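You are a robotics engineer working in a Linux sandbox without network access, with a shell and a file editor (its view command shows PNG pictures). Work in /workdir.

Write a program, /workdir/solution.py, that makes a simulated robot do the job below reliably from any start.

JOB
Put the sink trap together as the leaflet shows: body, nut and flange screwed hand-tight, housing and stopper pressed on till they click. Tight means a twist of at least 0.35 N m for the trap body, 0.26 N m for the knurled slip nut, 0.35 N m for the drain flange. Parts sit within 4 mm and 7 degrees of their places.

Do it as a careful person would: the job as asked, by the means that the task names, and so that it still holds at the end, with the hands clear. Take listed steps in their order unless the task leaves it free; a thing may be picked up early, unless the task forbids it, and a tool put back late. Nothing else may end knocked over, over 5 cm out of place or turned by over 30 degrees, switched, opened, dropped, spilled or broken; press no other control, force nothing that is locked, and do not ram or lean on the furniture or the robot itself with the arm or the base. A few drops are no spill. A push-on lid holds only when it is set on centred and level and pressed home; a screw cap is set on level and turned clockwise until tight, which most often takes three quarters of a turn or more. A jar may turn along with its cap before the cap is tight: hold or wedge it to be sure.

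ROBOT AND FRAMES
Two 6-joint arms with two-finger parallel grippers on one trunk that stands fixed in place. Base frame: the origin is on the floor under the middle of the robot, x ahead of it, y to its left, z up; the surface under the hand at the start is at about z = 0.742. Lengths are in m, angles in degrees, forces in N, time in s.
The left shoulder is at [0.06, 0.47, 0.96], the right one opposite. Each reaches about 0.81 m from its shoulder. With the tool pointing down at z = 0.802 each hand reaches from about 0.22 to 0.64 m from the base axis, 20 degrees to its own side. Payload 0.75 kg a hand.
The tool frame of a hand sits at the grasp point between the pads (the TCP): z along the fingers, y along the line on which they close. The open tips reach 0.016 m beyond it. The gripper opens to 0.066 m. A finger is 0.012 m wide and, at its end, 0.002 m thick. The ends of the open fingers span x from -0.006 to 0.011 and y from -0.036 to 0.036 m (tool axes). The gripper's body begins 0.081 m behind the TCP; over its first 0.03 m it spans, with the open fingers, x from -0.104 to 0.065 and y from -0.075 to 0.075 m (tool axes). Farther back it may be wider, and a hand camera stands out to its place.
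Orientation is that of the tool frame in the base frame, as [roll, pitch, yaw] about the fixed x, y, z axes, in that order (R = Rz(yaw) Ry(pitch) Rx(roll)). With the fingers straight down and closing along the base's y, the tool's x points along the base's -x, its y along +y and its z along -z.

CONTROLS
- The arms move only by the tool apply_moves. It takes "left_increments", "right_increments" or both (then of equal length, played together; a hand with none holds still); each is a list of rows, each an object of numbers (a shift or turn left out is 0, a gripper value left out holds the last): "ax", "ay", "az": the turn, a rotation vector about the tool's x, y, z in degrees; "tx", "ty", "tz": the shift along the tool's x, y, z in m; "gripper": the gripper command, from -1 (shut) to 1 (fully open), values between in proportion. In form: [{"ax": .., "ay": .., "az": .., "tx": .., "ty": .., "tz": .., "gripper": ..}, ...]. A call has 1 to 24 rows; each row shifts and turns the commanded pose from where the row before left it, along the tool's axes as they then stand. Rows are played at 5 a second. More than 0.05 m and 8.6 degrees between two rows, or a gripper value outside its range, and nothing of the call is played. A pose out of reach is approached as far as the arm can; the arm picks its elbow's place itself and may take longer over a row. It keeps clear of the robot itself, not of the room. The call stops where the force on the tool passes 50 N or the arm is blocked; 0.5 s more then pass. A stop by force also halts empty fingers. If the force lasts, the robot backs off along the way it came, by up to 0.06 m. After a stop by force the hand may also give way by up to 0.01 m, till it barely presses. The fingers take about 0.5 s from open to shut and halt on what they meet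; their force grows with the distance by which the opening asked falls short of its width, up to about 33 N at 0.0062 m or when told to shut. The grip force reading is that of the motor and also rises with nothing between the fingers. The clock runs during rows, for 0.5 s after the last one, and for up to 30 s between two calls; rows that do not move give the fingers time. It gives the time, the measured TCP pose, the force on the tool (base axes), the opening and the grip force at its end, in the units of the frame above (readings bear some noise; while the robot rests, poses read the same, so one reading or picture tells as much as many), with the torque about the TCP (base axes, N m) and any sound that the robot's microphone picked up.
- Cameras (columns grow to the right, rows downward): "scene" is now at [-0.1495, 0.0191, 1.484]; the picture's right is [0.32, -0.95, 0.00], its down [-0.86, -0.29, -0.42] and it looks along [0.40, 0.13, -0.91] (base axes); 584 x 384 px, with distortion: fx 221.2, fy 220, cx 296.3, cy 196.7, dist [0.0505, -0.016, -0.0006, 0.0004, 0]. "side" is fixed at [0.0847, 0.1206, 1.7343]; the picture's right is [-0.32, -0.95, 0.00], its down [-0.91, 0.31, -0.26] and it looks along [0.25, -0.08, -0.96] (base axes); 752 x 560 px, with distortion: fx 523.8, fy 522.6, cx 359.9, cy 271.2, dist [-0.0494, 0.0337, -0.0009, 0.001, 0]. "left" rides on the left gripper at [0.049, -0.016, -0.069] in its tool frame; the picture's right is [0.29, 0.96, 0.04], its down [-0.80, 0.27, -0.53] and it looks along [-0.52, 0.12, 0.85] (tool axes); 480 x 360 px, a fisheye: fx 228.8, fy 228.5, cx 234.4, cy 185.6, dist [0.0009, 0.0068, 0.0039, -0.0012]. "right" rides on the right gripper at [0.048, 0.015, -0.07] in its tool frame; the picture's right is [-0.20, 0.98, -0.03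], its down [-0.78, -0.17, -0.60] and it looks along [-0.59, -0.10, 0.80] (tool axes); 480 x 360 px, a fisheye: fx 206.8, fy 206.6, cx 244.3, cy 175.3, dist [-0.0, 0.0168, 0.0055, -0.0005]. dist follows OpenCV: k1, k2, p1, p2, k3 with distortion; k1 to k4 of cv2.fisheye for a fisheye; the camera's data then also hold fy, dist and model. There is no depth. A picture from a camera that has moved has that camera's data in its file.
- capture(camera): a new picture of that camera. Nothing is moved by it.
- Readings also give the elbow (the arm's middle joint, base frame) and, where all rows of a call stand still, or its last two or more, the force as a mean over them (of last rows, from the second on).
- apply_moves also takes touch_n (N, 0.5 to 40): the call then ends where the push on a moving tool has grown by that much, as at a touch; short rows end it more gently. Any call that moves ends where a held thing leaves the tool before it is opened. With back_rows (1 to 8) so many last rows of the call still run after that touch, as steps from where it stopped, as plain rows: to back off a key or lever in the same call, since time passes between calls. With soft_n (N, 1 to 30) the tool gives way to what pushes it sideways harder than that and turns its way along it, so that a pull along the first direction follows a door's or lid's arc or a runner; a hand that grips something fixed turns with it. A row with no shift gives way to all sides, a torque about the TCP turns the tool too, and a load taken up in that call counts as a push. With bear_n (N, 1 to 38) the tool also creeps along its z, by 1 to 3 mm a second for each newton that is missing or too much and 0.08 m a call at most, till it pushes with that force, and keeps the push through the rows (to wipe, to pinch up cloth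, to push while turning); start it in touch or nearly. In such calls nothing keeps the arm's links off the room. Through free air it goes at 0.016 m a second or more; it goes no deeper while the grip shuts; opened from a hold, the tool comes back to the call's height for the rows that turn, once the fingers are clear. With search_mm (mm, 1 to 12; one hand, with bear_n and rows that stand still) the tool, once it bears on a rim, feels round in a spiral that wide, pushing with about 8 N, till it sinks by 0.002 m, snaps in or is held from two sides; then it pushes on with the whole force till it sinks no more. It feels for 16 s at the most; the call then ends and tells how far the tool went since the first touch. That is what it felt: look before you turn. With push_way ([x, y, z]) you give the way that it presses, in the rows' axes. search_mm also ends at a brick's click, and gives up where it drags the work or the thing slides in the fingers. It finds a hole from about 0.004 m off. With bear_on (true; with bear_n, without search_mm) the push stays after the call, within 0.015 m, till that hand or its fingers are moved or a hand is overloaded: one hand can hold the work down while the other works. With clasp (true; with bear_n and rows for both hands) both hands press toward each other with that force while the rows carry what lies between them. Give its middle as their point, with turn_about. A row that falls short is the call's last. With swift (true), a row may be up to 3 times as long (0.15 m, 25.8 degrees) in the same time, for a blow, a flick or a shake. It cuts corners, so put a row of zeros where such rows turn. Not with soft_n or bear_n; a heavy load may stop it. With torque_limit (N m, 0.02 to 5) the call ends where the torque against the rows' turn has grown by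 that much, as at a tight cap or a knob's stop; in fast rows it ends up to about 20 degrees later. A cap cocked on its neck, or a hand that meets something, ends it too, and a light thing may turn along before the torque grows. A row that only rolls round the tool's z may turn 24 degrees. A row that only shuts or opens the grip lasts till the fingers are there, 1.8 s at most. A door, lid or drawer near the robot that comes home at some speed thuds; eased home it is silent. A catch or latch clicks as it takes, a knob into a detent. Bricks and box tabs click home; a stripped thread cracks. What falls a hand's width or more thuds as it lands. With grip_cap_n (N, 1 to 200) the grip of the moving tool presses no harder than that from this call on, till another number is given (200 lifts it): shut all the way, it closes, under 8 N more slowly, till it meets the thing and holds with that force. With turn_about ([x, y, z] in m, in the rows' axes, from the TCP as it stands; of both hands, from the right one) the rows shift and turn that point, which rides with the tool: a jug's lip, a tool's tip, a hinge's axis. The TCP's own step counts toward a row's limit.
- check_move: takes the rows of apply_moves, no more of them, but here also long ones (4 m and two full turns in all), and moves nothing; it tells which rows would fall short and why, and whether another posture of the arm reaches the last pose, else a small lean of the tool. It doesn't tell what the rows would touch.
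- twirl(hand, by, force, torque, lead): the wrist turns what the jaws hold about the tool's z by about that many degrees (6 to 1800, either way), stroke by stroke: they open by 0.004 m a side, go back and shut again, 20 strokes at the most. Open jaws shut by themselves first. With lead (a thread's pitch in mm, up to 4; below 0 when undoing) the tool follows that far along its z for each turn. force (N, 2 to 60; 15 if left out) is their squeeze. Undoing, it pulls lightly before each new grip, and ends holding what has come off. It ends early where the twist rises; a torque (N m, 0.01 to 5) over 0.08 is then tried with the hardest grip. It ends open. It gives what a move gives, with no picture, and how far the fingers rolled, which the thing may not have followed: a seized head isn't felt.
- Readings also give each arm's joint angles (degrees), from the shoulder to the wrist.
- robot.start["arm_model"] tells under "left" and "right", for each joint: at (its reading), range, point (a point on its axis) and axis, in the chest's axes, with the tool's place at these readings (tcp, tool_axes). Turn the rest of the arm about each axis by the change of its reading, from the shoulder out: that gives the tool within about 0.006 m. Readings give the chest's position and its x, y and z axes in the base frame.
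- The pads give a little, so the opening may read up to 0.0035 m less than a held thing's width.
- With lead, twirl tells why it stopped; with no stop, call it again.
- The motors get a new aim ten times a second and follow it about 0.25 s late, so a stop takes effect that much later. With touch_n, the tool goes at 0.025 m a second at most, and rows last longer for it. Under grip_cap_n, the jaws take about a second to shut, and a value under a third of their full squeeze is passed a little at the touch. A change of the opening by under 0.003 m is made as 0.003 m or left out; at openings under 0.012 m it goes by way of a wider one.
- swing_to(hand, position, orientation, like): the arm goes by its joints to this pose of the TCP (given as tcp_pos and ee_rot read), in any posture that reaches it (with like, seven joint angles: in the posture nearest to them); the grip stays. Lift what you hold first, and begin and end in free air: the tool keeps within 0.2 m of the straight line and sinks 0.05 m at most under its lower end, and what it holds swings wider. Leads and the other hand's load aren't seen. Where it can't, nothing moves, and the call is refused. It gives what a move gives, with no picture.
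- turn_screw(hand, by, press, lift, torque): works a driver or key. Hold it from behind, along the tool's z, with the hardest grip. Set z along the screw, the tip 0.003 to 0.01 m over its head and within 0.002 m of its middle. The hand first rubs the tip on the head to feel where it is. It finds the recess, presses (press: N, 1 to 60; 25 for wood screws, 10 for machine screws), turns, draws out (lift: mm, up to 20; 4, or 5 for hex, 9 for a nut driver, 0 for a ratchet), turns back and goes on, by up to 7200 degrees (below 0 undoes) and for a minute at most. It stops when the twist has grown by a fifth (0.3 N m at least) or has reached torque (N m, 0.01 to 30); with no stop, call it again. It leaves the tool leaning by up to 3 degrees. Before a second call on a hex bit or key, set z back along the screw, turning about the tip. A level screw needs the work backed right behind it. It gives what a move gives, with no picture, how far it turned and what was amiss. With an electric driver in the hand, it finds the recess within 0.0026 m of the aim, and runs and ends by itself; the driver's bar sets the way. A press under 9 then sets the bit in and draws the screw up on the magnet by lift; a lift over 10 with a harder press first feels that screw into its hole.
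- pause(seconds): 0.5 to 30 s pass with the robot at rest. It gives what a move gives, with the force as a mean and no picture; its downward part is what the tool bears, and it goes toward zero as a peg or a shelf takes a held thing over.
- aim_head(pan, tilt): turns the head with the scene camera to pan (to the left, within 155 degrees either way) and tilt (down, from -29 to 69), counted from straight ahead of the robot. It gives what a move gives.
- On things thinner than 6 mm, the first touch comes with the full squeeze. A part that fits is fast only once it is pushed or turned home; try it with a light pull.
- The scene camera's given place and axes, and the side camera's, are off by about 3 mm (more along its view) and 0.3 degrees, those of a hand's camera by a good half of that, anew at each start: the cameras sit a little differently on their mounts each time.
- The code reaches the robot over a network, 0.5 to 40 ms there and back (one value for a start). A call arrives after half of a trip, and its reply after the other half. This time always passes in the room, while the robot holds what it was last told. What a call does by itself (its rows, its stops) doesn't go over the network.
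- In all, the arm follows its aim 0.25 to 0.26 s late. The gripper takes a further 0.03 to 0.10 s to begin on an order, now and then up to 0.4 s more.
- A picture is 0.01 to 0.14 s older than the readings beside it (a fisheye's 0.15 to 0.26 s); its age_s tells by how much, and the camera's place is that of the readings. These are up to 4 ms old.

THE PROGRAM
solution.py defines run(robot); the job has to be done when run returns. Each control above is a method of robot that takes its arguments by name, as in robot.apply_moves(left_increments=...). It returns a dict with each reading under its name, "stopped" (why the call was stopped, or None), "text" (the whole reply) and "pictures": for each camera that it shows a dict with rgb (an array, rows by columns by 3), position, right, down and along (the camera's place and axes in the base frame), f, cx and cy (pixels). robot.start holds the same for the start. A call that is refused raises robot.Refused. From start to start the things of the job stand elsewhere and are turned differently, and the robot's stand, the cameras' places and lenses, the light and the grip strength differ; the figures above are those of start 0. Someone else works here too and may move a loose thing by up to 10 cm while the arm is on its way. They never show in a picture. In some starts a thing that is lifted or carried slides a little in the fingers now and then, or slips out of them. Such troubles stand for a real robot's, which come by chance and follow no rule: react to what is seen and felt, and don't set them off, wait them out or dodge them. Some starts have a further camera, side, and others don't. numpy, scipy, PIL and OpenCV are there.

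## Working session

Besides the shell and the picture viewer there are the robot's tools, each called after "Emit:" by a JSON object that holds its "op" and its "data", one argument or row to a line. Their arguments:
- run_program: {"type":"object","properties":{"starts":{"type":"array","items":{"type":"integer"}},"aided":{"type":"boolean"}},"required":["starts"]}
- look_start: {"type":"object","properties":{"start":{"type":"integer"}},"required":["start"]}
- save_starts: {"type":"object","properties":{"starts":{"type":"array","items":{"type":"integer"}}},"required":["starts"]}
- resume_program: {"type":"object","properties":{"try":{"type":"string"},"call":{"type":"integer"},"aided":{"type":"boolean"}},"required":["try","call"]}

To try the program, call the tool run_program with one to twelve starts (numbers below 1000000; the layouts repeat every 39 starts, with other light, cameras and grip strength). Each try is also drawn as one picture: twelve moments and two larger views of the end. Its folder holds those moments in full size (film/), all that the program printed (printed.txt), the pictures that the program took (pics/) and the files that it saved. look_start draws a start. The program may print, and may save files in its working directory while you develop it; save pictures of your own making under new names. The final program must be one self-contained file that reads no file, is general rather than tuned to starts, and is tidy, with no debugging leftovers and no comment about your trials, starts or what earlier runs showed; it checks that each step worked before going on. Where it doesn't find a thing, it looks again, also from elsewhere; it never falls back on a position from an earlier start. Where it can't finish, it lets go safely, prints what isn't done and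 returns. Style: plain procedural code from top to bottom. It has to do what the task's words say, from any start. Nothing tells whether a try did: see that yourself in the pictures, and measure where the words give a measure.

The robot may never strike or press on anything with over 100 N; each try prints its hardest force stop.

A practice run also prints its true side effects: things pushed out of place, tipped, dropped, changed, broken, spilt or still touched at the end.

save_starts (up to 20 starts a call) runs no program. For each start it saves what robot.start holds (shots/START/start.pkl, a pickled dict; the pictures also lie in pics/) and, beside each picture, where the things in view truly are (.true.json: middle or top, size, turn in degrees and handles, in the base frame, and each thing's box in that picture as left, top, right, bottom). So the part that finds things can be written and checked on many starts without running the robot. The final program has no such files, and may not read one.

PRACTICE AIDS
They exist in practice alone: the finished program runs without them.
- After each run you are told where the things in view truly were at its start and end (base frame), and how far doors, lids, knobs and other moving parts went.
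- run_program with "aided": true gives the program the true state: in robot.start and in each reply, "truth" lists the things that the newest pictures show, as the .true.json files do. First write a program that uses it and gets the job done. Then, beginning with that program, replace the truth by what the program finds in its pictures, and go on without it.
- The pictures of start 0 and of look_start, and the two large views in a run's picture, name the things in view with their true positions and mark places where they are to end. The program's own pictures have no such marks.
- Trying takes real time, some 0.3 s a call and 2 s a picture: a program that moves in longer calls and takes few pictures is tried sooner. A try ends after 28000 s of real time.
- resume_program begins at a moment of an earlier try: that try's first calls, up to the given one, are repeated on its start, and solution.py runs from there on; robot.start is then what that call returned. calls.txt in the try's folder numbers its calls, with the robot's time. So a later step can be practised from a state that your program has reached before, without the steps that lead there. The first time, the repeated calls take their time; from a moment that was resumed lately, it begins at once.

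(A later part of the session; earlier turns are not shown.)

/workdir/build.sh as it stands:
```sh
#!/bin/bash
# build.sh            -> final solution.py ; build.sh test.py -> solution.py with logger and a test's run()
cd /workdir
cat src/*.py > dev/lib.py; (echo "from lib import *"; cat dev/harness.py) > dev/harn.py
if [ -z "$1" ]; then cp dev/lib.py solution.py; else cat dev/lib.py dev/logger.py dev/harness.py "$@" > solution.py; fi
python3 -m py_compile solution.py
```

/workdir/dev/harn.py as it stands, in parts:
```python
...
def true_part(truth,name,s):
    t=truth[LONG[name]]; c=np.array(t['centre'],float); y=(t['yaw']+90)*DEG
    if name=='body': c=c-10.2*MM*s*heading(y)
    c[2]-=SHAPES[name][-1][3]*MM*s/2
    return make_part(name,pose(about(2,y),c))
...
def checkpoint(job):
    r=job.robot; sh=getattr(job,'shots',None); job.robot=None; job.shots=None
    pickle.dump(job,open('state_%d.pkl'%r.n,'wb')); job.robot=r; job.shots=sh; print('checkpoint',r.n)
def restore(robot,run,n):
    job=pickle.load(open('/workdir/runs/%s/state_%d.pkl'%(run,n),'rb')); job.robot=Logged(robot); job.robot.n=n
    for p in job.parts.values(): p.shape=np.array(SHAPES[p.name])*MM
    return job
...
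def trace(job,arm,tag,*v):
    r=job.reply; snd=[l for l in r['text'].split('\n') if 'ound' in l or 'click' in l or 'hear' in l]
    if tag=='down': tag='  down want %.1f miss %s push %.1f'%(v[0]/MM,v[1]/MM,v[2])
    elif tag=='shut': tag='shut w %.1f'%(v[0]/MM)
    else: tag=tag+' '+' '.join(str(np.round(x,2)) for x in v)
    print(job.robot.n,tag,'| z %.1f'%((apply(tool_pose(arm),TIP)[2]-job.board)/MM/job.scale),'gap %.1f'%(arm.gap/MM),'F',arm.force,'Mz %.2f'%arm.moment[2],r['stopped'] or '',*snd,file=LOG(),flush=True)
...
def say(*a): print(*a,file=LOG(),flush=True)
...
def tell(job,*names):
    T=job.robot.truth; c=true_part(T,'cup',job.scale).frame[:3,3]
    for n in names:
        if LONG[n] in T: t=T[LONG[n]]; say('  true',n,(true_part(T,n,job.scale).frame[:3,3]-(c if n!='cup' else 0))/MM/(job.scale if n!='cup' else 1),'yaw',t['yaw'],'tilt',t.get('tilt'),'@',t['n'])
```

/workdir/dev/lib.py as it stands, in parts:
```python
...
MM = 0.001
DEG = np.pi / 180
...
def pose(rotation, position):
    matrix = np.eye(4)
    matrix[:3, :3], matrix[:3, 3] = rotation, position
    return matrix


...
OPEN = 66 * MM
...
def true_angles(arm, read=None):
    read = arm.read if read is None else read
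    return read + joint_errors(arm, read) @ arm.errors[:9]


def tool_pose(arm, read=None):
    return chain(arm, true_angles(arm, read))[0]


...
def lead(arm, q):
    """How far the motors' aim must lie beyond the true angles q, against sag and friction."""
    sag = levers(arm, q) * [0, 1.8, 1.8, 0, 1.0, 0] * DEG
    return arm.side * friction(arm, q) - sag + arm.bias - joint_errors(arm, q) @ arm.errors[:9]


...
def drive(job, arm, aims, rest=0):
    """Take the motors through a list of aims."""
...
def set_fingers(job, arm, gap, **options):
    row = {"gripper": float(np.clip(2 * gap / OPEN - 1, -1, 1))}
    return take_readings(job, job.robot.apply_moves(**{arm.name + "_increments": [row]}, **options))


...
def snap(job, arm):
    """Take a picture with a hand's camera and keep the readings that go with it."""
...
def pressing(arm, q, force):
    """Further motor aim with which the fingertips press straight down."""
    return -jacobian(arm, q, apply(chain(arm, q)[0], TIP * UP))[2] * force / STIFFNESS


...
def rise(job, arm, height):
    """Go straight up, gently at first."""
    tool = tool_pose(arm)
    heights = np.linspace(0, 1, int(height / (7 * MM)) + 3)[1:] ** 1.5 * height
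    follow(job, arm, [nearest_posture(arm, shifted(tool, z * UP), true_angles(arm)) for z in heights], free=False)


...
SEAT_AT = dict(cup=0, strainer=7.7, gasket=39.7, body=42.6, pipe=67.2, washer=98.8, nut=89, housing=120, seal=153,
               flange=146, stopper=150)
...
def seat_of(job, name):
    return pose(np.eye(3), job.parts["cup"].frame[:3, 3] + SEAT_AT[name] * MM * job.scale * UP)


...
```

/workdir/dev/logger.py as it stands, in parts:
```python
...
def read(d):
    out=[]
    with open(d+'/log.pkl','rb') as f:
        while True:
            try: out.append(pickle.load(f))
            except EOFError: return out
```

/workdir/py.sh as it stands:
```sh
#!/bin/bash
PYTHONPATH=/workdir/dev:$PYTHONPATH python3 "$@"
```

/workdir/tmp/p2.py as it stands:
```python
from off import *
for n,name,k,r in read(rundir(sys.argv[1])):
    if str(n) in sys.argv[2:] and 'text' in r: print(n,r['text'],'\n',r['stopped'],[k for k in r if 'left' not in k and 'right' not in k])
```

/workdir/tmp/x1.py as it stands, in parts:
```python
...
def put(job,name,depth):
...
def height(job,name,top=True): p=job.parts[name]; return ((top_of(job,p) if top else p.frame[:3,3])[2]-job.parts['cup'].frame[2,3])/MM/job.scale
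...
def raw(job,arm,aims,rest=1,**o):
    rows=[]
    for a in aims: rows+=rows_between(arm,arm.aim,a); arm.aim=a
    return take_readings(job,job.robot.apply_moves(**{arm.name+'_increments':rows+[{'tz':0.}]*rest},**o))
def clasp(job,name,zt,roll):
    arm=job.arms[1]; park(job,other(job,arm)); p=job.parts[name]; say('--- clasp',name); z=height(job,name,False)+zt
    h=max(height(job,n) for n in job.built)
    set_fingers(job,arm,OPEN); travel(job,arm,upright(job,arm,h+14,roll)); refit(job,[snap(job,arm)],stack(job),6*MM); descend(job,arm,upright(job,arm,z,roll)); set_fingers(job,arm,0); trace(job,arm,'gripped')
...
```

```bash
cd /workdir && cat runs/028_start2/trace.txt | cut -c1-170 | awk '!/ roll / || /Mz -0.[1-9]/' | tail -90
```

```text
  true pipe [-0.95  0.00 67.17] yaw 14.0 tilt 0 @ 613
614 bear 0 | z 98.9 gap 50.1 F [ 0.30  0.10  8.80] Mz 0.03 
615 open  | z 98.8 gap 66.0 F [-0.04  0.30  2.79] Mz -0.02 
  true cup [ 419.00 -129.00  751.57] yaw 177.0 tilt 0 @ 616
  true nut [  0.00   0.00  95.67] yaw -12.0 tilt 0 @ 616
  true pipe [  0.00   0.00  67.17] yaw 14.0 tilt 0 @ 616
620   down want 4.0 miss [-0.08  0.92 10.03] push 0.0 | z 109.2 gap 66.0 F [ 2.40  2.30 -0.20] Mz -0.02 
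621   down want 4.0 miss [ 1.48  1.77  9.59] push 0.0 | z 108.8 gap 66.0 F [ 2.50  2.40  0.70] Mz -0.01 
622   down want 3.8 miss [ 1.37  1.66  9.49] push 3.0 | z 108.7 gap 66.0 F [ 0.00  1.00 -0.30] Mz -0.03 
623 gripped  | z 108.7 gap 50.7 F [ 0.02  0.47  0.02] Mz -0.04 
624 bear 8 | z 108.6 gap 50.7 F [  0.20   0.80  15.10] Mz -0.04 
  true cup [ 420.00 -129.00  751.57] yaw 174.0 tilt 1 @ 636
  true nut [-0.95  0.00 93.78] yaw 29.0 tilt 1 @ 636
  true pipe [-0.95  0.00 67.17] yaw 10.0 tilt 1 @ 636
637 bear 0 | z 106.7 gap 50.6 F [ 0.70  0.20  6.90] Mz -0.02 
638 open  | z 106.9 gap 65.7 F [ 0.31 -0.07  2.93] Mz 0.01 
  true cup [ 420.00 -129.00  751.57] yaw 173.0 tilt 0 @ 639
  true nut [  0.00   0.00  93.78] yaw 29.0 tilt 0 @ 639
  true pipe [  0.00   0.00  67.17] yaw 10.0 tilt 0 @ 639
644   down want 5.2 miss [-0.60 -1.61  9.03] push 0.0 | z 106.3 gap 65.7 F [-1.60 -0.90  1.30] Mz 0.02 
645   down want 3.6 miss [-0.44 -1.18  4.82] push 0.0 | z 102.3 gap 65.7 F [-2.60 -1.10  0.40] Mz 0.01 
646   down want 2.0 miss [ 0.32 -0.57  3.85] push 0.0 | z 101.4 gap 65.7 F [-1.30 -1.20  0.80] Mz 0.02 
647   down want 2.0 miss [ 0.62 -0.31  1.85] push 0.0 | z 99.5 gap 65.7 F [-0.30 -1.00  0.80] Mz -0.01 
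648   down want 1.9 miss [ 1.02  1.43  0.80] push 0.0 | z 98.5 gap 65.7 F [ 0.00  0.30  1.80] Mz 0.02 
649   down want 1.2 miss [ 1.02  1.13 -0.30] push 0.0 | z 97.5 gap 65.7 F [ 1.10  0.80  1.70] Mz -0.05 
650 gripped  | z 97.3 gap 50.2 F [ 0.84  0.73  4.14] Mz 0.02 
651 bear 8 | z 97.3 gap 50.2 F [-2.10 -2.90 13.20] Mz -0.01 
  true cup [ 420.00 -129.00  751.57] yaw 171.0 tilt 0 @ 663
  true nut [  0.00   0.95  91.88] yaw 71.0 tilt 0 @ 663
  true pipe [  0.00   0.00  67.17] yaw 8.0 tilt 0 @ 663
664 bear 0 | z 95.2 gap 50.1 F [-2.10 -1.90  3.60] Mz -0.01 
665 open  | z 95.2 gap 66.0 F [-2.07 -2.19  0.70] Mz -0.04 
  true cup [ 421.00 -129.00  751.57] yaw 171.0 tilt 0 @ 666
  true nut [  0.00   0.00  91.88] yaw 71.0 tilt 0 @ 666
  true pipe [-0.95  0.00 67.17] yaw 7.0 tilt 0 @ 666
670   down want 4.6 miss [  1.78   3.31  11.69] push 0.0 | z 107.0 gap 66.0 F [ 1.80  2.10 -0.50] Mz 0.06 
671   down want 4.7 miss [  2.99   3.64  10.14] push 0.0 | z 105.5 gap 66.0 F [ 2.00  2.30 -0.50] Mz 0.00 
672   down want 4.1 miss [  3.09   3.63  10.15] push 3.0 | z 105.5 gap 66.0 F [ 1.50  2.00 -0.60] Mz 0.01 
673 gripped  | z 105.5 gap 49.9 F [ 2.90  2.59  1.08] Mz 0.00 
674 bear 8 | z 105.3 gap 49.8 F [-2.00 -3.30 14.50] Mz 0.04 
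  true cup [ 420.00 -124.00  751.57] yaw 162.0 tilt 1 @ 679
  true nut [  0.95   0.95  91.88] yaw -45.0 tilt 1 @ 679
  true pipe [  0.95   0.95  67.17] yaw -1.0 tilt 1 @ 679
  true cup [ 436.00 -131.00  751.57] yaw 84.0 tilt 0 @ 683
  true nut [  0.00   0.00  90.93] yaw -132.0 tilt 0 @ 683
  true pipe [-0.95  0.00 67.17] yaw -80.0 tilt 0 @ 683
684 bear 28 | z 104.3 gap 49.9 F [-0.80 -0.60 32.90] Mz -0.03 
  true cup [ 433.00 -132.00  751.57] yaw 72.0 tilt 0 @ 686
  true nut [  0.00   0.00  90.93] yaw -157.0 tilt 0 @ 686
  true pipe [  0.00   0.95  67.17] yaw -96.0 tilt 0 @ 686
687 bear 0 | z 104.0 gap 49.9 F [-1.60 -0.50  8.50] Mz 0.02 
688 open  | z 104.2 gap 65.9 F [-0.53 -0.12  3.39] Mz -0.03 
  true cup [ 433.00 -132.00  751.57] yaw 71.0 tilt 0 @ 689
  true nut [  0.00   0.00  90.93] yaw -158.0 tilt 0 @ 689
  true pipe [  0.00   0.95  67.17] yaw -97.0 tilt 0 @ 689
===== housing
grasp right 20.0 90.0 45.0 2.42431638322907
694 fit housing x1  score 0.44 moved [ 0.12  0.06  0.02] tilt [-0.00 -0.01] z -1.2
697   down want 6.0 miss [ 0.67 -0.82 10.34] push 0.0 | z 29.5 gap 65.9 F [ 0.80 -0.70  0.50] Mz 0.07 
698   down want 4.1 miss [ 0.39 -0.94  5.91] push 0.0 | z 25.3 gap 65.9 F [ 0.90 -0.10  0.70] Mz 0.03 
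699   down want 2.4 miss [-0.00 -0.77  3.52] push 0.0 | z 23.0 gap 65.9 F [ 0.80  0.80 -0.10] Mz 0.04 
700   down want 2.0 miss [-1.20 -1.11 -0.61] push 0.0 | z 19.1 gap 65.9 F [-1.20 -1.30  0.70] Mz 0.04 
701 shut w 56.3 | z 19.1 gap 55.6 F [-4.78 -3.47  2.69] Mz -0.03 
703 fit housing x1 held score 0.45 moved [-1.16  0.31  0.05] tilt [ 0.37 -0.33] z 19.1
707 fit nut x7  score 0.37 moved [-0.46  0.89 -0.00] tilt [-0.00  0.00] z 90.9
707 fit housing x1 held score 0.49 moved [-0.40 -0.23  0.92] tilt [-8.04 -6.85] z 155.9
707 fit pipe x1  score 0.40 moved [-0.06  0.12 -0.01] tilt [ 0.00  0.00] z 67.2
709 fit housing x1 held score 0.45 moved [ 0.17 -0.13 -0.21] tilt [-0.04  0.36] z 161.7
711   down want 6.0 miss [  0.17   0.12  37.30] push 0.0 | z 173.3 gap 55.6 F [ 0.70  0.40 -0.20] Mz -0.02 
712   down want 4.5 miss [  0.54   0.37  33.02] push 0.0 | z 169.2 gap 55.6 F [-0.10  0.00 -1.30] Mz 0.05 
713   down want 2.8 miss [ 0.31 -0.41 29.91] push 0.0 | z 166.3 gap 55.6 F [-0.60 -0.20 -0.20] Mz 0.03 
714   down want 2.0 miss [ 0.37 -0.11 28.23] push 0.0 | z 164.7 gap 55.6 F [ 1.30 -0.30 -0.60] Mz 0.00 
715   down want 2.0 miss [-0.20 -0.27 26.62] push 0.0 | z 163.2 gap 55.6 F [ 0.80 -0.40 -0.20] Mz -0.01 
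716   down want 2.0 miss [  0.32   0.08  23.84] push 0.0 | z 160.5 gap 55.6 F [ 0.60  1.30 -0.10] Mz 0.01 
717   down want 2.0 miss [ 0.02 -0.05 22.04] push 0.0 | z 158.8 gap 55.6 F [ 0.50  0.00  0.00] Mz -0.02 
718   down want 2.0 miss [-0.47  0.24 20.64] push 0.0 | z 157.5 gap 55.6 F [ 0.40 -1.20 -1.10] Mz -0.03 
719   down want 2.1 miss [-0.60 -0.15 17.14] push 0.0 | z 154.2 gap 55.6 F [-0.20  0.40 -0.70] Mz 0.00 
720   down want 3.5 miss [-0.15  0.11 14.24] push 0.0 | z 151.4 gap 55.6 F [-0.10  0.80 -0.60] Mz -0.03 
721   down want 4.7 miss [  0.65   0.43  11.97] push 0.0 | z 149.3 gap 55.6 F [-1.20 -0.70  3.90] Mz 0.02 
722   down want 5.6 miss [  2.78   1.99  11.82] push 0.0 | z 149.1 gap 55.6 F [-1.20 -0.30  8.50] Mz 0.00 
723   down want 5.7 miss [  2.90   2.00  11.81] push 3.0 | z 149.1 gap 55.6 F [-1.70 -2.00  9.70] Mz -0.02 
sank 13.2
  true cup [ 433.00 -131.00  751.57] yaw 71.0 tilt 1 @ 724
  true housing [   1.90    1.90  128.78] yaw 116.0 tilt 1 @ 724
731 fit nut x7  score 0.28 moved [ 0.43  0.13  0.01] tilt [-0.00  0.00] z 90.9
731 fit housing x1  score 0.46 moved [-1.44 -1.49 -0.12] tilt [-0.56 -0.41] z 129.6
  seen housing [   0.92    0.48  129.56]
  true cup [ 433.00 -132.00  751.57] yaw 71.0 tilt 0 @ 731
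  true housing [   0.95    0.95  128.78] yaw 116.0 tilt 0 @ 731
  true pipe [  0.00   0.95  67.17] yaw -97.0 tilt 0 @ 731
```

```bash
cd /workdir && grep -E '^(67[3-9]|68[0-8]) ' runs/028_start2/trace.txt; ./py.sh tmp/p2.py 28 682 685 722
```

```text
673 gripped  | z 105.5 gap 49.9 F [ 2.90  2.59  1.08] Mz 0.00 
674 bear 8 | z 105.3 gap 49.8 F [-2.00 -3.30 14.50] Mz 0.04 
675 roll -134.89 0.62 | z 105.4 gap 49.8 F [-3.50 -4.70 14.80] Mz 0.08 
676 roll -106.18 0.9 | z 105.2 gap 49.9 F [-3.10 -2.80 16.20] Mz 0.02 
677 roll -76.9 0.62 | z 105.0 gap 49.9 F [-5.50 -6.70 17.00] Mz 0.05 
678 roll -48.39 1.12 | z 105.1 gap 49.9 F [-7.20 -6.30 17.80] Mz 0.11 
680 roll -19.3 1.02 | z 104.6 gap 49.9 F [-2.50  0.40 12.60] Mz 0.08 
681 roll 9.82 0.91 | z 104.6 gap 49.9 F [  2.00   0.10  11.00] Mz 0.09 
682 roll 38.3 1.42 | z 104.4 gap 49.9 F [ 1.60 -1.00 12.50] Mz 0.17 
684 bear 28 | z 104.3 gap 49.9 F [-0.80 -0.60 32.90] Mz -0.03 
685 roll 63.91 3.99 | z 103.9 gap 49.9 F [  0.60   1.30  36.00] Mz 0.55 
687 bear 0 | z 104.0 gap 49.9 F [-1.60 -0.50  8.50] Mz 0.02 
688 open  | z 104.2 gap 65.9 F [-0.53 -0.12  3.39] Mz -0.03 
682 t: 855.4
left_tcp_pos: [0.4292, 0.5026, 1.0851]
left_ee_rot: [-179.6, 3.2, -171.5]
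left_wrist_force: [4.0, 0.9, 0.7]
left_moment: [0.05, -0.1, -0.01]
left_finger_gap: 0.0659
left_gripper_force: 0.0
left_joint angles: [-5.2, 0.1, 0.0, 85.2, 0.2, 91.5, 3.3]
left_elbow: [0.12, 0.4749, 1.2599]
right_tcp_pos: [0.4315, -0.1309, 0.8788]
right_ee_rot: [-177.3, 1.3, -173.8]
right_wrist_force: [1.6, -1.0, 12.5]
right_moment: [-0.01, -0.06, 0.17]
right_finger_gap: 0.0499
right_gripper_force: 31.1
right_joint angles: [43.5, 34.8, 0.0, 73.4, -3.0, 72.5, 38.3]
right_elbow: [0.2199, -0.3179, 1.1719]
right joints allow a turn about the tool's z of: [130.0, -210.0]
chest position: [0.0001, 0.0001, 0.96]
chest axes: [[1.0, 0.0, 0.0001], [0.0, 1.0, 0.0], [-0.0001, 0.0, 1.0]]
head pan, tilt: [-7.8, 47.4] 
 None ['stopped', 'text', 't', 'chest position', 'chest axes', 'head pan, tilt', 'truth', 'pictures']
685 t: 858.2
left_tcp_pos: [0.4292, 0.5027, 1.0851]
left_ee_rot: [-179.6, 3.2, -171.5]
left_wrist_force: [4.1, 0.7, 0.6]
left_moment: [0.05, -0.12, -0.01]
left_finger_gap: 0.0659
left_gripper_force: 0.1
left_joint angles: [-5.2, 0.1, 0.0, 85.2, 0.2, 91.5, 3.3]
left_elbow: [0.12, 0.4749, 1.2599]
right_tcp_pos: [0.4293, -0.1291, 0.8783]
right_ee_rot: [-178.0, 2.2, 160.9]
right_wrist_force: [0.6, 1.3, 36.0]
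right_moment: [0.17, -0.03, 0.55]
right_finger_gap: 0.0499
right_gripper_force: 31.3
right_joint angles: [43.9, 34.9, 0.0, 73.4, -3.0, 72.5, 63.9]
right_elbow: [0.2191, -0.3171, 1.1721]
right joints allow a turn about the tool's z of: [100.0, -240.0]
chest position: [-0.0003, 0.0002, 0.96]
chest axes: [[1.0, 0.0, 0.0005], [0.0, 1.0, -0.0001], [-0.0005, 0.0001, 1.0]]
head pan, tilt: [-7.8, 47.4] 
 None ['stopped', 'text', 't', 'chest position', 'chest axes', 'head pan, tilt', 'truth', 'pictures']
722 t: 898.9
left_tcp_pos: [0.4291, 0.5027, 1.0851]
left_ee_rot: [-179.6, 3.2, -171.5]
left_wrist_force: [3.3, 1.2, 0.7]
left_moment: [0.03, -0.1, 0.0]
left_finger_gap: 0.0659
left_gripper_force: 0.0
left_joint angles: [-5.2, 0.1, 0.0, 85.2, 0.2, 91.5, 3.3]
left_elbow: [0.12, 0.4749, 1.2599]
right_tcp_pos: [0.4349, -0.1284, 0.9252]
right_ee_rot: [-176.9, 18.9, -128.2]
right_wrist_force: [-1.2, -0.3, 8.5]
right_moment: [-0.14, 0.13, 0.0]
right_finger_gap: 0.0556
right_gripper_force: 30.9
right_joint angles: [42.3, 20.6, 0.0, 90.1, 0.0, 50.3, -9.1]
right_elbow: [0.179, -0.361, 1.22]
right joints allow a turn about the tool's z of: [180.0, -160.0]
chest position: [-0.0, 0.0001, 0.96]
chest axes: [[1.0, 0.0, 0.0002], [0.0, 1.0, 0.0], [-0.0002, 0.0, 1.0]]
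head pan, tilt: [-7.8, 47.4] 
 None ['stopped', 'text', 't', 'chest position', 'chest axes', 'head pan, tilt', 'truth', 'pictures']
```

```bash
cd /workdir && cat > tmp/x2.py <<'E'
def fix(job,name,z=None):
    SEAT_AT[name]=height(job,name,False) if z is None else z; job.parts[name].frame=seat_of(job,name)
def truez(job,name):
    T=job.robot.truth; return (true_part(T,name,job.scale).frame[2,3]-true_part(T,'cup',job.scale).frame[2,3])/MM/job.scale
def resync(job):
    job.parts['cup'].frame=pose(np.eye(3),np.r_[true_part(job.robot.truth,'cup',job.scale).frame[:2,3]+job.off[:2],job.board])
    for n in job.built[1:]: job.parts[n].frame=seat_of(job,n)
def extra(job):
    L=[l for l in job.reply['text'].split('\n') if not l.startswith(('t:','left','right','chest','head'))]
    if L: say('TEXT',L,[k for k in job.reply if not k.startswith(('left','right','chest','head'))])
def bear(job,arm,f):
    q=true_angles(arm); arm.side=np.array([0,float(f>0),0,0,0,0]); a=q+lead(arm,q)+pressing(arm,q,f); raw(job,arm,[arm.aim+(a-arm.aim)*k for k in(.5,1)],2); trace(job,arm,'bear',f,tool_pose(arm)[:2,3]/MM,tool_pose(arm)[:2,2]/DEG); extra(job)
def screw(job,name,zt,names,press=8,strokes=6,lim=.45):
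    R=job.arms[1]; clasp(job,name,zt,-160); E=np.eye(6)[5]
    for s in range(strokes):
        bear(job,R,press)
        for k in range(11):
            raw(job,R,[R.aim+E*29*DEG],1); trace(job,R,'roll',R.read[5]/DEG,(R.aim-R.read)[5]/DEG,tool_pose(R)[:2,3]/MM); extra(job)
            if abs(R.moment[2])>.09: snap(job,R); tell(job,*names)
            if abs(R.moment[2])>.12 and press<28: press=28; bear(job,R,press)
            if abs(R.moment[2])>lim: break
        done=abs(R.moment[2])>lim
        bear(job,R,0); set_fingers(job,R,OPEN); trace(job,R,'open',tool_pose(R)[:2,3]/MM); snap(job,R); tell(job,*names); fix(job,name,truez(job,name)); resync(job)
        if done or s==strokes-1: break
        drive(job,R,[R.aim+E*a for a in np.linspace(0,-160*DEG-R.aim[5],41)[1:]],1); trace(job,R,'back',tool_pose(R)[:2,3]/MM)
        set_fingers(job,R,0); trace(job,R,'gripped',tool_pose(R)[:2,3]/MM)
    rise(job,R,(max(height(job,n) for n in job.built)-SEAT_AT[name]-zt+18)*MM); checkpoint(job)
def push(job,name,zt,names):
    R=job.arms[1]; clasp(job,name,zt,0)
    for f in range(4,40,4):
        bear(job,R,f); snap(job,R); tell(job,name)
        if R.force[2]>40: break
    bear(job,R,0); set_fingers(job,R,OPEN); snap(job,R); tell(job,*names); fix(job,name,truez(job,name)); resync(job)
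    rise(job,R,(max(height(job,n) for n in job.built)-SEAT_AT[name]-zt+18)*MM); checkpoint(job)
E
cat > tmp/e15.py <<'E'
def run(robot):
    job=restore(robot,'028_start2',731); L,R=job.arms; raw(job,R,[]); snap(job,R); tell(job,'cup','body','nut','housing')
    SEAT_AT['nut']=90.9; SEAT_AT['housing']=truez(job,'housing'); resync(job)
    push(job,'housing',19,('cup','pipe','housing'))
    put(job,'seal',0); fix(job,'seal',truez(job,'seal')); checkpoint(job)
    put(job,'flange',12)
E
./build.sh tmp/x1.py tmp/x2.py tmp/e15.py
```

```text
(no output)
```

Emit:
{"op": "resume_program", "data": {
  "try": "028_start2",
  "call": 731,
  "aided": true
}}

```text
start 2: the program ran to its end; ended at 1029 s after 113 calls; force stops 0; side effects: none; picture: runs/029_start2/film.png
truly, at the start (base frame, m): trap cup middle [0.419, -0.024, 0.779], turned -100.0 degrees; hair strainer middle [0.484, -0.032, 0.781], turned 93.0 degrees; black gasket middle [0.4, 0.291, 0.76], turned -69.0 degrees; inlet pipe middle [0.552, 0.211, 0.791], turned -22.0 degrees; blue slip washer middle [0.393, 0.201, 0.762], turned 109.0 degrees; red basin seal middle [0.385, 0.122, 0.762], turned -94.0 degrees; trap body middle [0.345, -0.085, 0.781], turned -104.0 degrees; knurled slip nut middle [0.561, 0.022, 0.761], turned 38.0 degrees; brass drain housing middle [0.553, -0.133, 0.772], turned 160.0 degrees; drain flange middle [0.487, -0.179, 0.762], turned -21.0 degrees; pop-up stopper middle [0.271, -0.243, 0.76], turned -157.0 degrees; plumbing board middle [0.442, -0.003, 0.752], turned -94.0 degrees; sink trap leaflet middle [0.754, -0.028, 0.878], turned -91.0 degrees
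truly, at the end (base frame, m): trap cup middle [0.433, -0.132, 0.779], turned 70.0 degrees; inlet pipe middle [0.432, -0.131, 0.862], turned -102.0 degrees; red basin seal middle [0.432, -0.132, 0.926], turned -92.0 degrees; trap body middle [0.431, -0.142, 0.826], turned 171.0 degrees; knurled slip nut middle [0.433, -0.132, 0.857], turned -158.0 degrees; brass drain housing middle [0.432, -0.131, 0.907], turned 114.0 degrees; drain flange middle [0.432, -0.131, 0.931], turned -110.0 degrees; pop-up stopper middle [0.271, -0.243, 0.76], turned -157.0 degrees; plumbing board middle [0.442, -0.003, 0.752], turned -94.0 degrees; sink trap leaflet middle [0.754, -0.028, 0.878], turned -91.0 degrees
checkpoint 765
checkpoint 802
checkpoint 802
checkpoint 844
```

```bash
cd /workdir && cat runs/029_start2/trace.txt | cut -c1-190 | tail -100
```

```text
  true cup [ 433.00 -132.00  751.57] yaw 71.0 tilt 0 @ 733
  true body [  0.47   0.62  42.55] yaw 172.0 tilt 0 @ 733
  true nut [  0.00   0.00  90.93] yaw -158.0 tilt 0 @ 733
  true housing [   0.95    1.90  128.78] yaw 120.0 tilt 0 @ 733
--- clasp housing
736 fit housing x8  score 0.38 moved [ 0.53  2.03  0.07] tilt [-0.00 -0.00] z 128.8
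738   down want 6.0 miss [  0.09   0.64  10.92] push 0.0 | z 158.2 gap 65.8 F [ 0.30  0.80  1.30] Mz -0.02 
739   down want 4.4 miss [-0.13  0.40  7.02] push 0.0 | z 154.5 gap 65.8 F [-0.20 -0.80  1.90] Mz -0.01 
740   down want 2.8 miss [-0.02 -0.00  4.32] push 0.0 | z 151.9 gap 65.8 F [-0.10  1.10  1.20] Mz -0.05 
741   down want 2.0 miss [-0.22  0.18  1.73] push 0.0 | z 149.5 gap 65.8 F [ 0.70  0.20  1.90] Mz -0.04 
742   down want 1.7 miss [-0.66 -0.15  0.13] push 0.0 | z 148.0 gap 65.8 F [-0.20 -0.10  1.60] Mz -0.03 
743 gripped  | z 147.9 gap 55.6 F [-0.40 -0.06  2.86] Mz 0.00 
744 bear 4 [ 437.17 -131.20] [ 0.32  0.05] | z 147.7 gap 55.6 F [-0.73 -1.22  9.34] Mz -0.01 
  true housing [   0.95    1.90  128.78] yaw 120.0 tilt 0 @ 745
746 bear 8 [ 437.37 -131.30] [ 0.32 -0.02] | z 147.6 gap 55.6 F [-1.53 -1.02 13.90] Mz -0.04 
  true housing [   0.95    1.90  128.78] yaw 120.0 tilt 0 @ 747
748 bear 12 [ 437.17 -131.30] [ 0.20 -0.12] | z 146.5 gap 55.6 F [  0.64   0.05  18.39] Mz -0.02  heard: snap
TEXT ['heard: snap'] ['stopped', 'text', 't', 'heard', 'truth', 'pictures']
  true housing [   0.95    0.95  127.83] yaw 120.0 tilt 0 @ 749
750 bear 16 [ 436.94 -131.62] [ 0.20 -0.18] | z 146.4 gap 55.6 F [-1.79 -2.36 23.28] Mz 0.02 
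  true housing [   0.00    0.00  127.83] yaw 120.0 tilt 0 @ 751
752 bear 20 [ 437.07 -131.69] [ 0.25 -0.21] | z 146.1 gap 55.6 F [-0.64 -0.68 26.74] Mz 0.02 
  true housing [   0.95    0.00  127.83] yaw 120.0 tilt 0 @ 753
754 bear 24 [ 436.49 -132.13] [ 0.03 -0.50] | z 142.9 gap 55.8 F [  0.95   0.60  29.17] Mz 0.15 
  true housing [   0.00    0.00  127.83] yaw 118.0 tilt 0 @ 755
756 bear 28 [ 435.76 -133.63] [-0.13 -0.93] | z 138.0 gap 54.9 F [  2.16   2.19  31.77] Mz 0.08 
  true housing [   0.00    0.00  127.83] yaw 116.0 tilt 0 @ 757
758 bear 32 [ 430.75 -138.26] [-2.17 -2.90] | z 113.9 gap 48.4 F [  4.36   4.14  23.68] Mz -0.04 
  true housing [ -0.95  -0.95 127.83] yaw 115.0 tilt 0 @ 759
760 bear 36 [ 429.75 -138.35] [-2.60 -3.18] | z 108.3 gap 47.1 F [  2.27   1.43  45.09] Mz 0.01 
  true housing [ -0.95   0.00 127.83] yaw 115.0 tilt 0 @ 761
762 bear 0 [ 429.34 -138.57] [-2.49 -2.94] | z 108.6 gap 47.1 F [ 1.35  1.68  4.34] Mz -0.02 
  true cup [ 433.00 -132.00  751.57] yaw 70.0 tilt 0 @ 764
  true pipe [  0.00   0.00  67.17] yaw -98.0 tilt 0 @ 764
  true housing [ -0.95   0.00 127.83] yaw 117.0 tilt 0 @ 764
===== seal
grasp right 29.999999999999996 45.0 45.0 1.7294693904491019
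769 fit seal x1  score 0.54 moved [-0.19  1.57  0.01] tilt [-0.00 -0.01] z 7.1
772   down want 6.0 miss [  0.22   2.34  13.69] push 0.0 | z 24.7 gap 21.1 F [-0.50 -0.80  1.30] Mz -0.03 
773   down want 5.5 miss [  0.69   2.44  10.22] push 0.0 | z 21.4 gap 21.1 F [-0.10  0.90  1.90] Mz -0.03 
774   down want 4.1 miss [ 0.91  2.09  5.44] push 0.0 | z 16.9 gap 21.1 F [ 1.40 -0.20  1.90] Mz -0.04 
775   down want 2.2 miss [ 1.09  1.45  2.52] push 0.0 | z 14.1 gap 21.1 F [-0.10 -0.60  1.70] Mz -0.05 
776   down want 2.0 miss [ 1.50  1.61  1.35] push 0.0 | z 13.0 gap 21.1 F [ 0.40 -0.90  1.00] Mz -0.02 
777   down want 1.4 miss [ 1.13  0.43 -2.50] push 0.0 | z 9.4 gap 21.1 F [-2.00 -4.40  3.40] Mz -0.04 
778 shut w 6.9 | z 9.4 gap 5.9 F [-3.37 -6.64  2.65] Mz 0.00 
780 fit seal x1 held score 0.49 moved [ 0.41  1.29 -0.12] tilt [ 0.59  0.07] z 29.6
784 fit housing x8  score 0.38 moved [-0.68  0.24  0.09] tilt [-0.00 -0.00] z 127.9
784 fit seal x1 held score 0.42 moved [-0.66 -1.03  0.94] tilt [ 1.03  0.97] z 184.5
784 fit housing x1  score 0.45 moved [-0.08 -0.04  0.10] tilt [-0.00 -0.00] z 128.0
787   down want 6.0 miss [-0.28  0.48 13.61] push 0.0 | z 181.7 gap 4.9 F [ 0.80  0.30  1.20] Mz -0.01 
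788   down want 4.6 miss [-0.55  0.01  8.80] push 0.0 | z 177.1 gap 4.9 F [ 0.10  0.80  1.00] Mz -0.01 
789   down want 2.7 miss [ 0.11 -0.29  6.55] push 0.0 | z 175.0 gap 4.9 F [-0.20  0.50  2.10] Mz 0.00 
790   down want 2.0 miss [ 0.16 -0.56  4.94] push 0.0 | z 173.4 gap 4.9 F [ 1.30  0.10  1.20] Mz -0.04 
791   down want 2.0 miss [ 0.84  0.05  3.76] push 0.0 | z 172.3 gap 4.9 F [-0.10  0.40  2.20] Mz -0.01 
792   down want 2.0 miss [ 0.81  0.10  2.60] push 0.0 | z 171.2 gap 4.9 F [ 0.50 -0.20  3.70] Mz 0.00 
793   down want 2.0 miss [ 1.38  0.33  1.61] push 0.0 | z 170.3 gap 5.1 F [ 0.80 -0.10  4.10] Mz -0.03 
794   down want 1.6 miss [ 1.27  0.43  0.75] push 0.0 | z 169.4 gap 5.1 F [ 0.10  0.40  6.10] Mz -0.04 
795 fit seal x1 held score 0.53 moved [-0.86 -0.41 -1.17] tilt [-1.71  6.53] z 163.5
  true cup [ 433.00 -132.00  751.57] yaw 70.0 tilt 0 @ 795
  true seal [   0.00    0.00  164.68] yaw -89.0 tilt 7 @ 795
802 fit housing x8  score 0.32 moved [-0.11  0.21  0.06] tilt [-0.00 -0.00] z 128.1
802 fit seal x1  score 0.53 moved [-0.31 -1.25 -3.03] tilt [-1.71  2.18] z 160.6
  seen seal [ -0.21  -1.06 160.48]
  true cup [ 433.00 -132.00  751.57] yaw 70.0 tilt 0 @ 802
  true seal [ -0.95  -0.95 161.84] yaw -92.0 tilt 2 @ 802
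===== flange
grasp right 40.0 135.0 45.0 2.94531500517746
806 fit flange x1  score 0.49 moved [-0.56 -0.19  0.12] tilt [ 0.00  0.00] z -1.8
809   down want 6.0 miss [-0.22 -0.16 10.02] push 0.0 | z 25.7 gap 66.0 F [-0.40  0.60  2.60] Mz 0.07 
810   down want 4.0 miss [-0.31 -0.57  5.08] push 0.0 | z 21.0 gap 66.0 F [ 0.20 -1.00  1.60] Mz 0.10 
811   down want 2.0 miss [-0.28 -0.28  3.28] push 0.0 | z 19.3 gap 66.0 F [-0.30 -0.40  2.30] Mz 0.06 
812   down want 2.0 miss [ 0.05 -0.28  1.58] push 0.0 | z 17.7 gap 66.0 F [ 0.10  0.30  1.30] Mz 0.07 
813   down want 1.6 miss [-0.48 -0.29 -0.23] push 0.0 | z 15.9 gap 66.0 F [-1.30 -0.60  1.30] Mz 0.10 
814 shut w 61.2 | z 16.0 gap 60.1 F [ 0.99 -0.14  3.16] Mz 0.08 
816 fit flange x1 held score 0.53 moved [-1.25  1.30  0.21] tilt [ 1.05 -0.46] z 19.9
821 fit seal x9  score 0.36 moved [-0.18 -0.75 -0.00] tilt [-0.00 -0.00] z 162.0
821 fit flange x1 held score 0.54 moved [ 0.71  0.13 -0.48] tilt [ 6.64  6.31] z 182.5
821 fit housing x1  score 0.46 moved [-0.19  0.48  0.03] tilt [-0.00 -0.00] z 128.1
823 fit flange x1 held score 0.57 moved [-0.58 -0.49  0.33] tilt [-0.35  0.53] z 187.6
825   down want 6.0 miss [-0.00 -0.57 23.12] push 0.0 | z 195.3 gap 60.1 F [-0.30  0.70  1.10] Mz 0.02 
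826   down want 4.0 miss [ 0.73 -0.46 19.61] push 0.0 | z 191.9 gap 60.1 F [ 0.80  0.10  0.50] Mz 0.00 
827   down want 2.6 miss [  0.49   0.16  17.40] push 0.0 | z 189.8 gap 60.1 F [ 0.00  0.20  0.60] Mz 0.00 
828   down want 2.0 miss [ 0.30 -0.53 14.41] push 0.0 | z 187.0 gap 60.1 F [ 0.50 -0.30  1.10] Mz 0.03 
829   down want 2.0 miss [ 0.20 -0.69 12.39] push 0.0 | z 185.1 gap 60.1 F [ 0.00 -0.30  0.50] Mz 0.02 
830   down want 2.0 miss [-0.64  0.81 10.71] push 0.0 | z 183.5 gap 60.1 F [ 0.10  0.20  0.50] Mz 0.02 
831   down want 2.0 miss [  0.10   0.95  10.25] push 0.0 | z 183.1 gap 60.1 F [ 0.40  0.40  1.50] Mz 0.04 
832   down want 2.0 miss [ 0.32  0.75  9.18] push 0.0 | z 182.1 gap 60.1 F [-1.10  0.70  2.30] Mz 0.06 
833   down want 2.0 miss [-0.28 -0.60  5.85] push 0.0 | z 178.9 gap 60.1 F [ 0.60  0.50  1.40] Mz 0.04 
834   down want 2.9 miss [ 0.38 -0.62  4.35] push 0.0 | z 177.5 gap 60.1 F [ 0.30 -0.40  2.40] Mz 0.01 
835   down want 3.5 miss [ 1.70  0.83  4.22] push 0.0 | z 177.4 gap 60.1 F [ 0.40 -0.70  4.00] Mz -0.02 
836   down want 3.5 miss [ 1.98  1.25  3.97] push 3.0 | z 177.1 gap 60.1 F [ 0.60  0.60  9.00] Mz -0.06 
sank 8.0
  true cup [ 433.00 -132.00  751.57] yaw 70.0 tilt 0 @ 837
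  true flange [ -0.95   0.00 159.58] yaw -110.0 tilt 0 @ 837
844 fit seal x9  score 0.30 moved [ 0.21  1.06 -0.06] tilt [-0.00 -0.00] z 161.9
844 fit flange x1  score 0.53 moved [-1.29  0.11  0.50] tilt [-0.32 -0.28] z 160.0
  seen flange [   0.19    0.69  159.88]
  true cup [ 433.00 -132.00  751.57] yaw 70.0 tilt 0 @ 844
  true flange [ -0.95   0.95 159.58] yaw -110.0 tilt 0 @ 844
```

```bash
cd /workdir && sed -i 's/if abs(R.moment\[2\])>.12 and press<28: press=28/if abs(R.moment[2])>.12 and press<18: press=18/' tmp/x2.py && cat > tmp/e16.py <<'E'
def run(robot):
    job=restore(robot,'029_start2',844); L,R=job.arms; raw(job,R,[]); snap(job,R); tell(job,'cup','seal','flange','housing')
    SEAT_AT.update(nut=90.9,housing=127.8,seal=161.3,flange=159.6); resync(job)
    screw(job,'flange',12,('cup','pipe','housing','seal','flange'),press=4,strokes=4)
E
./build.sh tmp/x1.py tmp/x2.py tmp/e16.py
```

```text
(no output)
```

Emit:
{"op": "resume_program", "data": {
  "try": "029_start2",
  "call": 844,
  "aided": true
}}

```text
start 2: the program ran to its end; ended at 1163 s after 87 calls; force stops 0; side effects: none; picture: runs/030_start2/film.png
truly, at the start (base frame, m): trap cup middle [0.419, -0.024, 0.779], turned -100.0 degrees; hair strainer middle [0.484, -0.032, 0.781], turned 93.0 degrees; black gasket middle [0.4, 0.291, 0.76], turned -69.0 degrees; inlet pipe middle [0.552, 0.211, 0.791], turned -22.0 degrees; blue slip washer middle [0.393, 0.201, 0.762], turned 109.0 degrees; red basin seal middle [0.385, 0.122, 0.762], turned -94.0 degrees; trap body middle [0.345, -0.085, 0.781], turned -104.0 degrees; knurled slip nut middle [0.561, 0.022, 0.761], turned 38.0 degrees; brass drain housing middle [0.553, -0.133, 0.772], turned 160.0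 degrees; drain flange middle [0.487, -0.179, 0.762], turned -21.0 degrees; pop-up stopper middle [0.271, -0.243, 0.76], turned -157.0 degrees; plumbing board middle [0.442, -0.003, 0.752], turned -94.0 degrees; sink trap leaflet middle [0.754, -0.028, 0.878], turned -91.0 degrees
truly, at the end (base frame, m): trap cup middle [0.433, -0.131, 0.779], turned 65.0 degrees; inlet pipe middle [0.433, -0.132, 0.862], turned -66.0 degrees; red basin seal middle [0.434, -0.133, 0.926], turned -63.0 degrees; trap body middle [0.431, -0.142, 0.826], turned 166.0 degrees; knurled slip nut middle [0.433, -0.131, 0.857], turned -164.0 degrees; brass drain housing middle [0.433, -0.132, 0.907], turned 149.0 degrees; drain flange middle [0.433, -0.132, 0.926], turned 56.0 degrees; pop-up stopper middle [0.271, -0.243, 0.76], turned -157.0 degrees; plumbing board middle [0.442, -0.003, 0.752], turned -94.0 degrees; sink trap leaflet middle [0.754, -0.028, 0.878], turned -91.0 degrees
checkpoint 931
```

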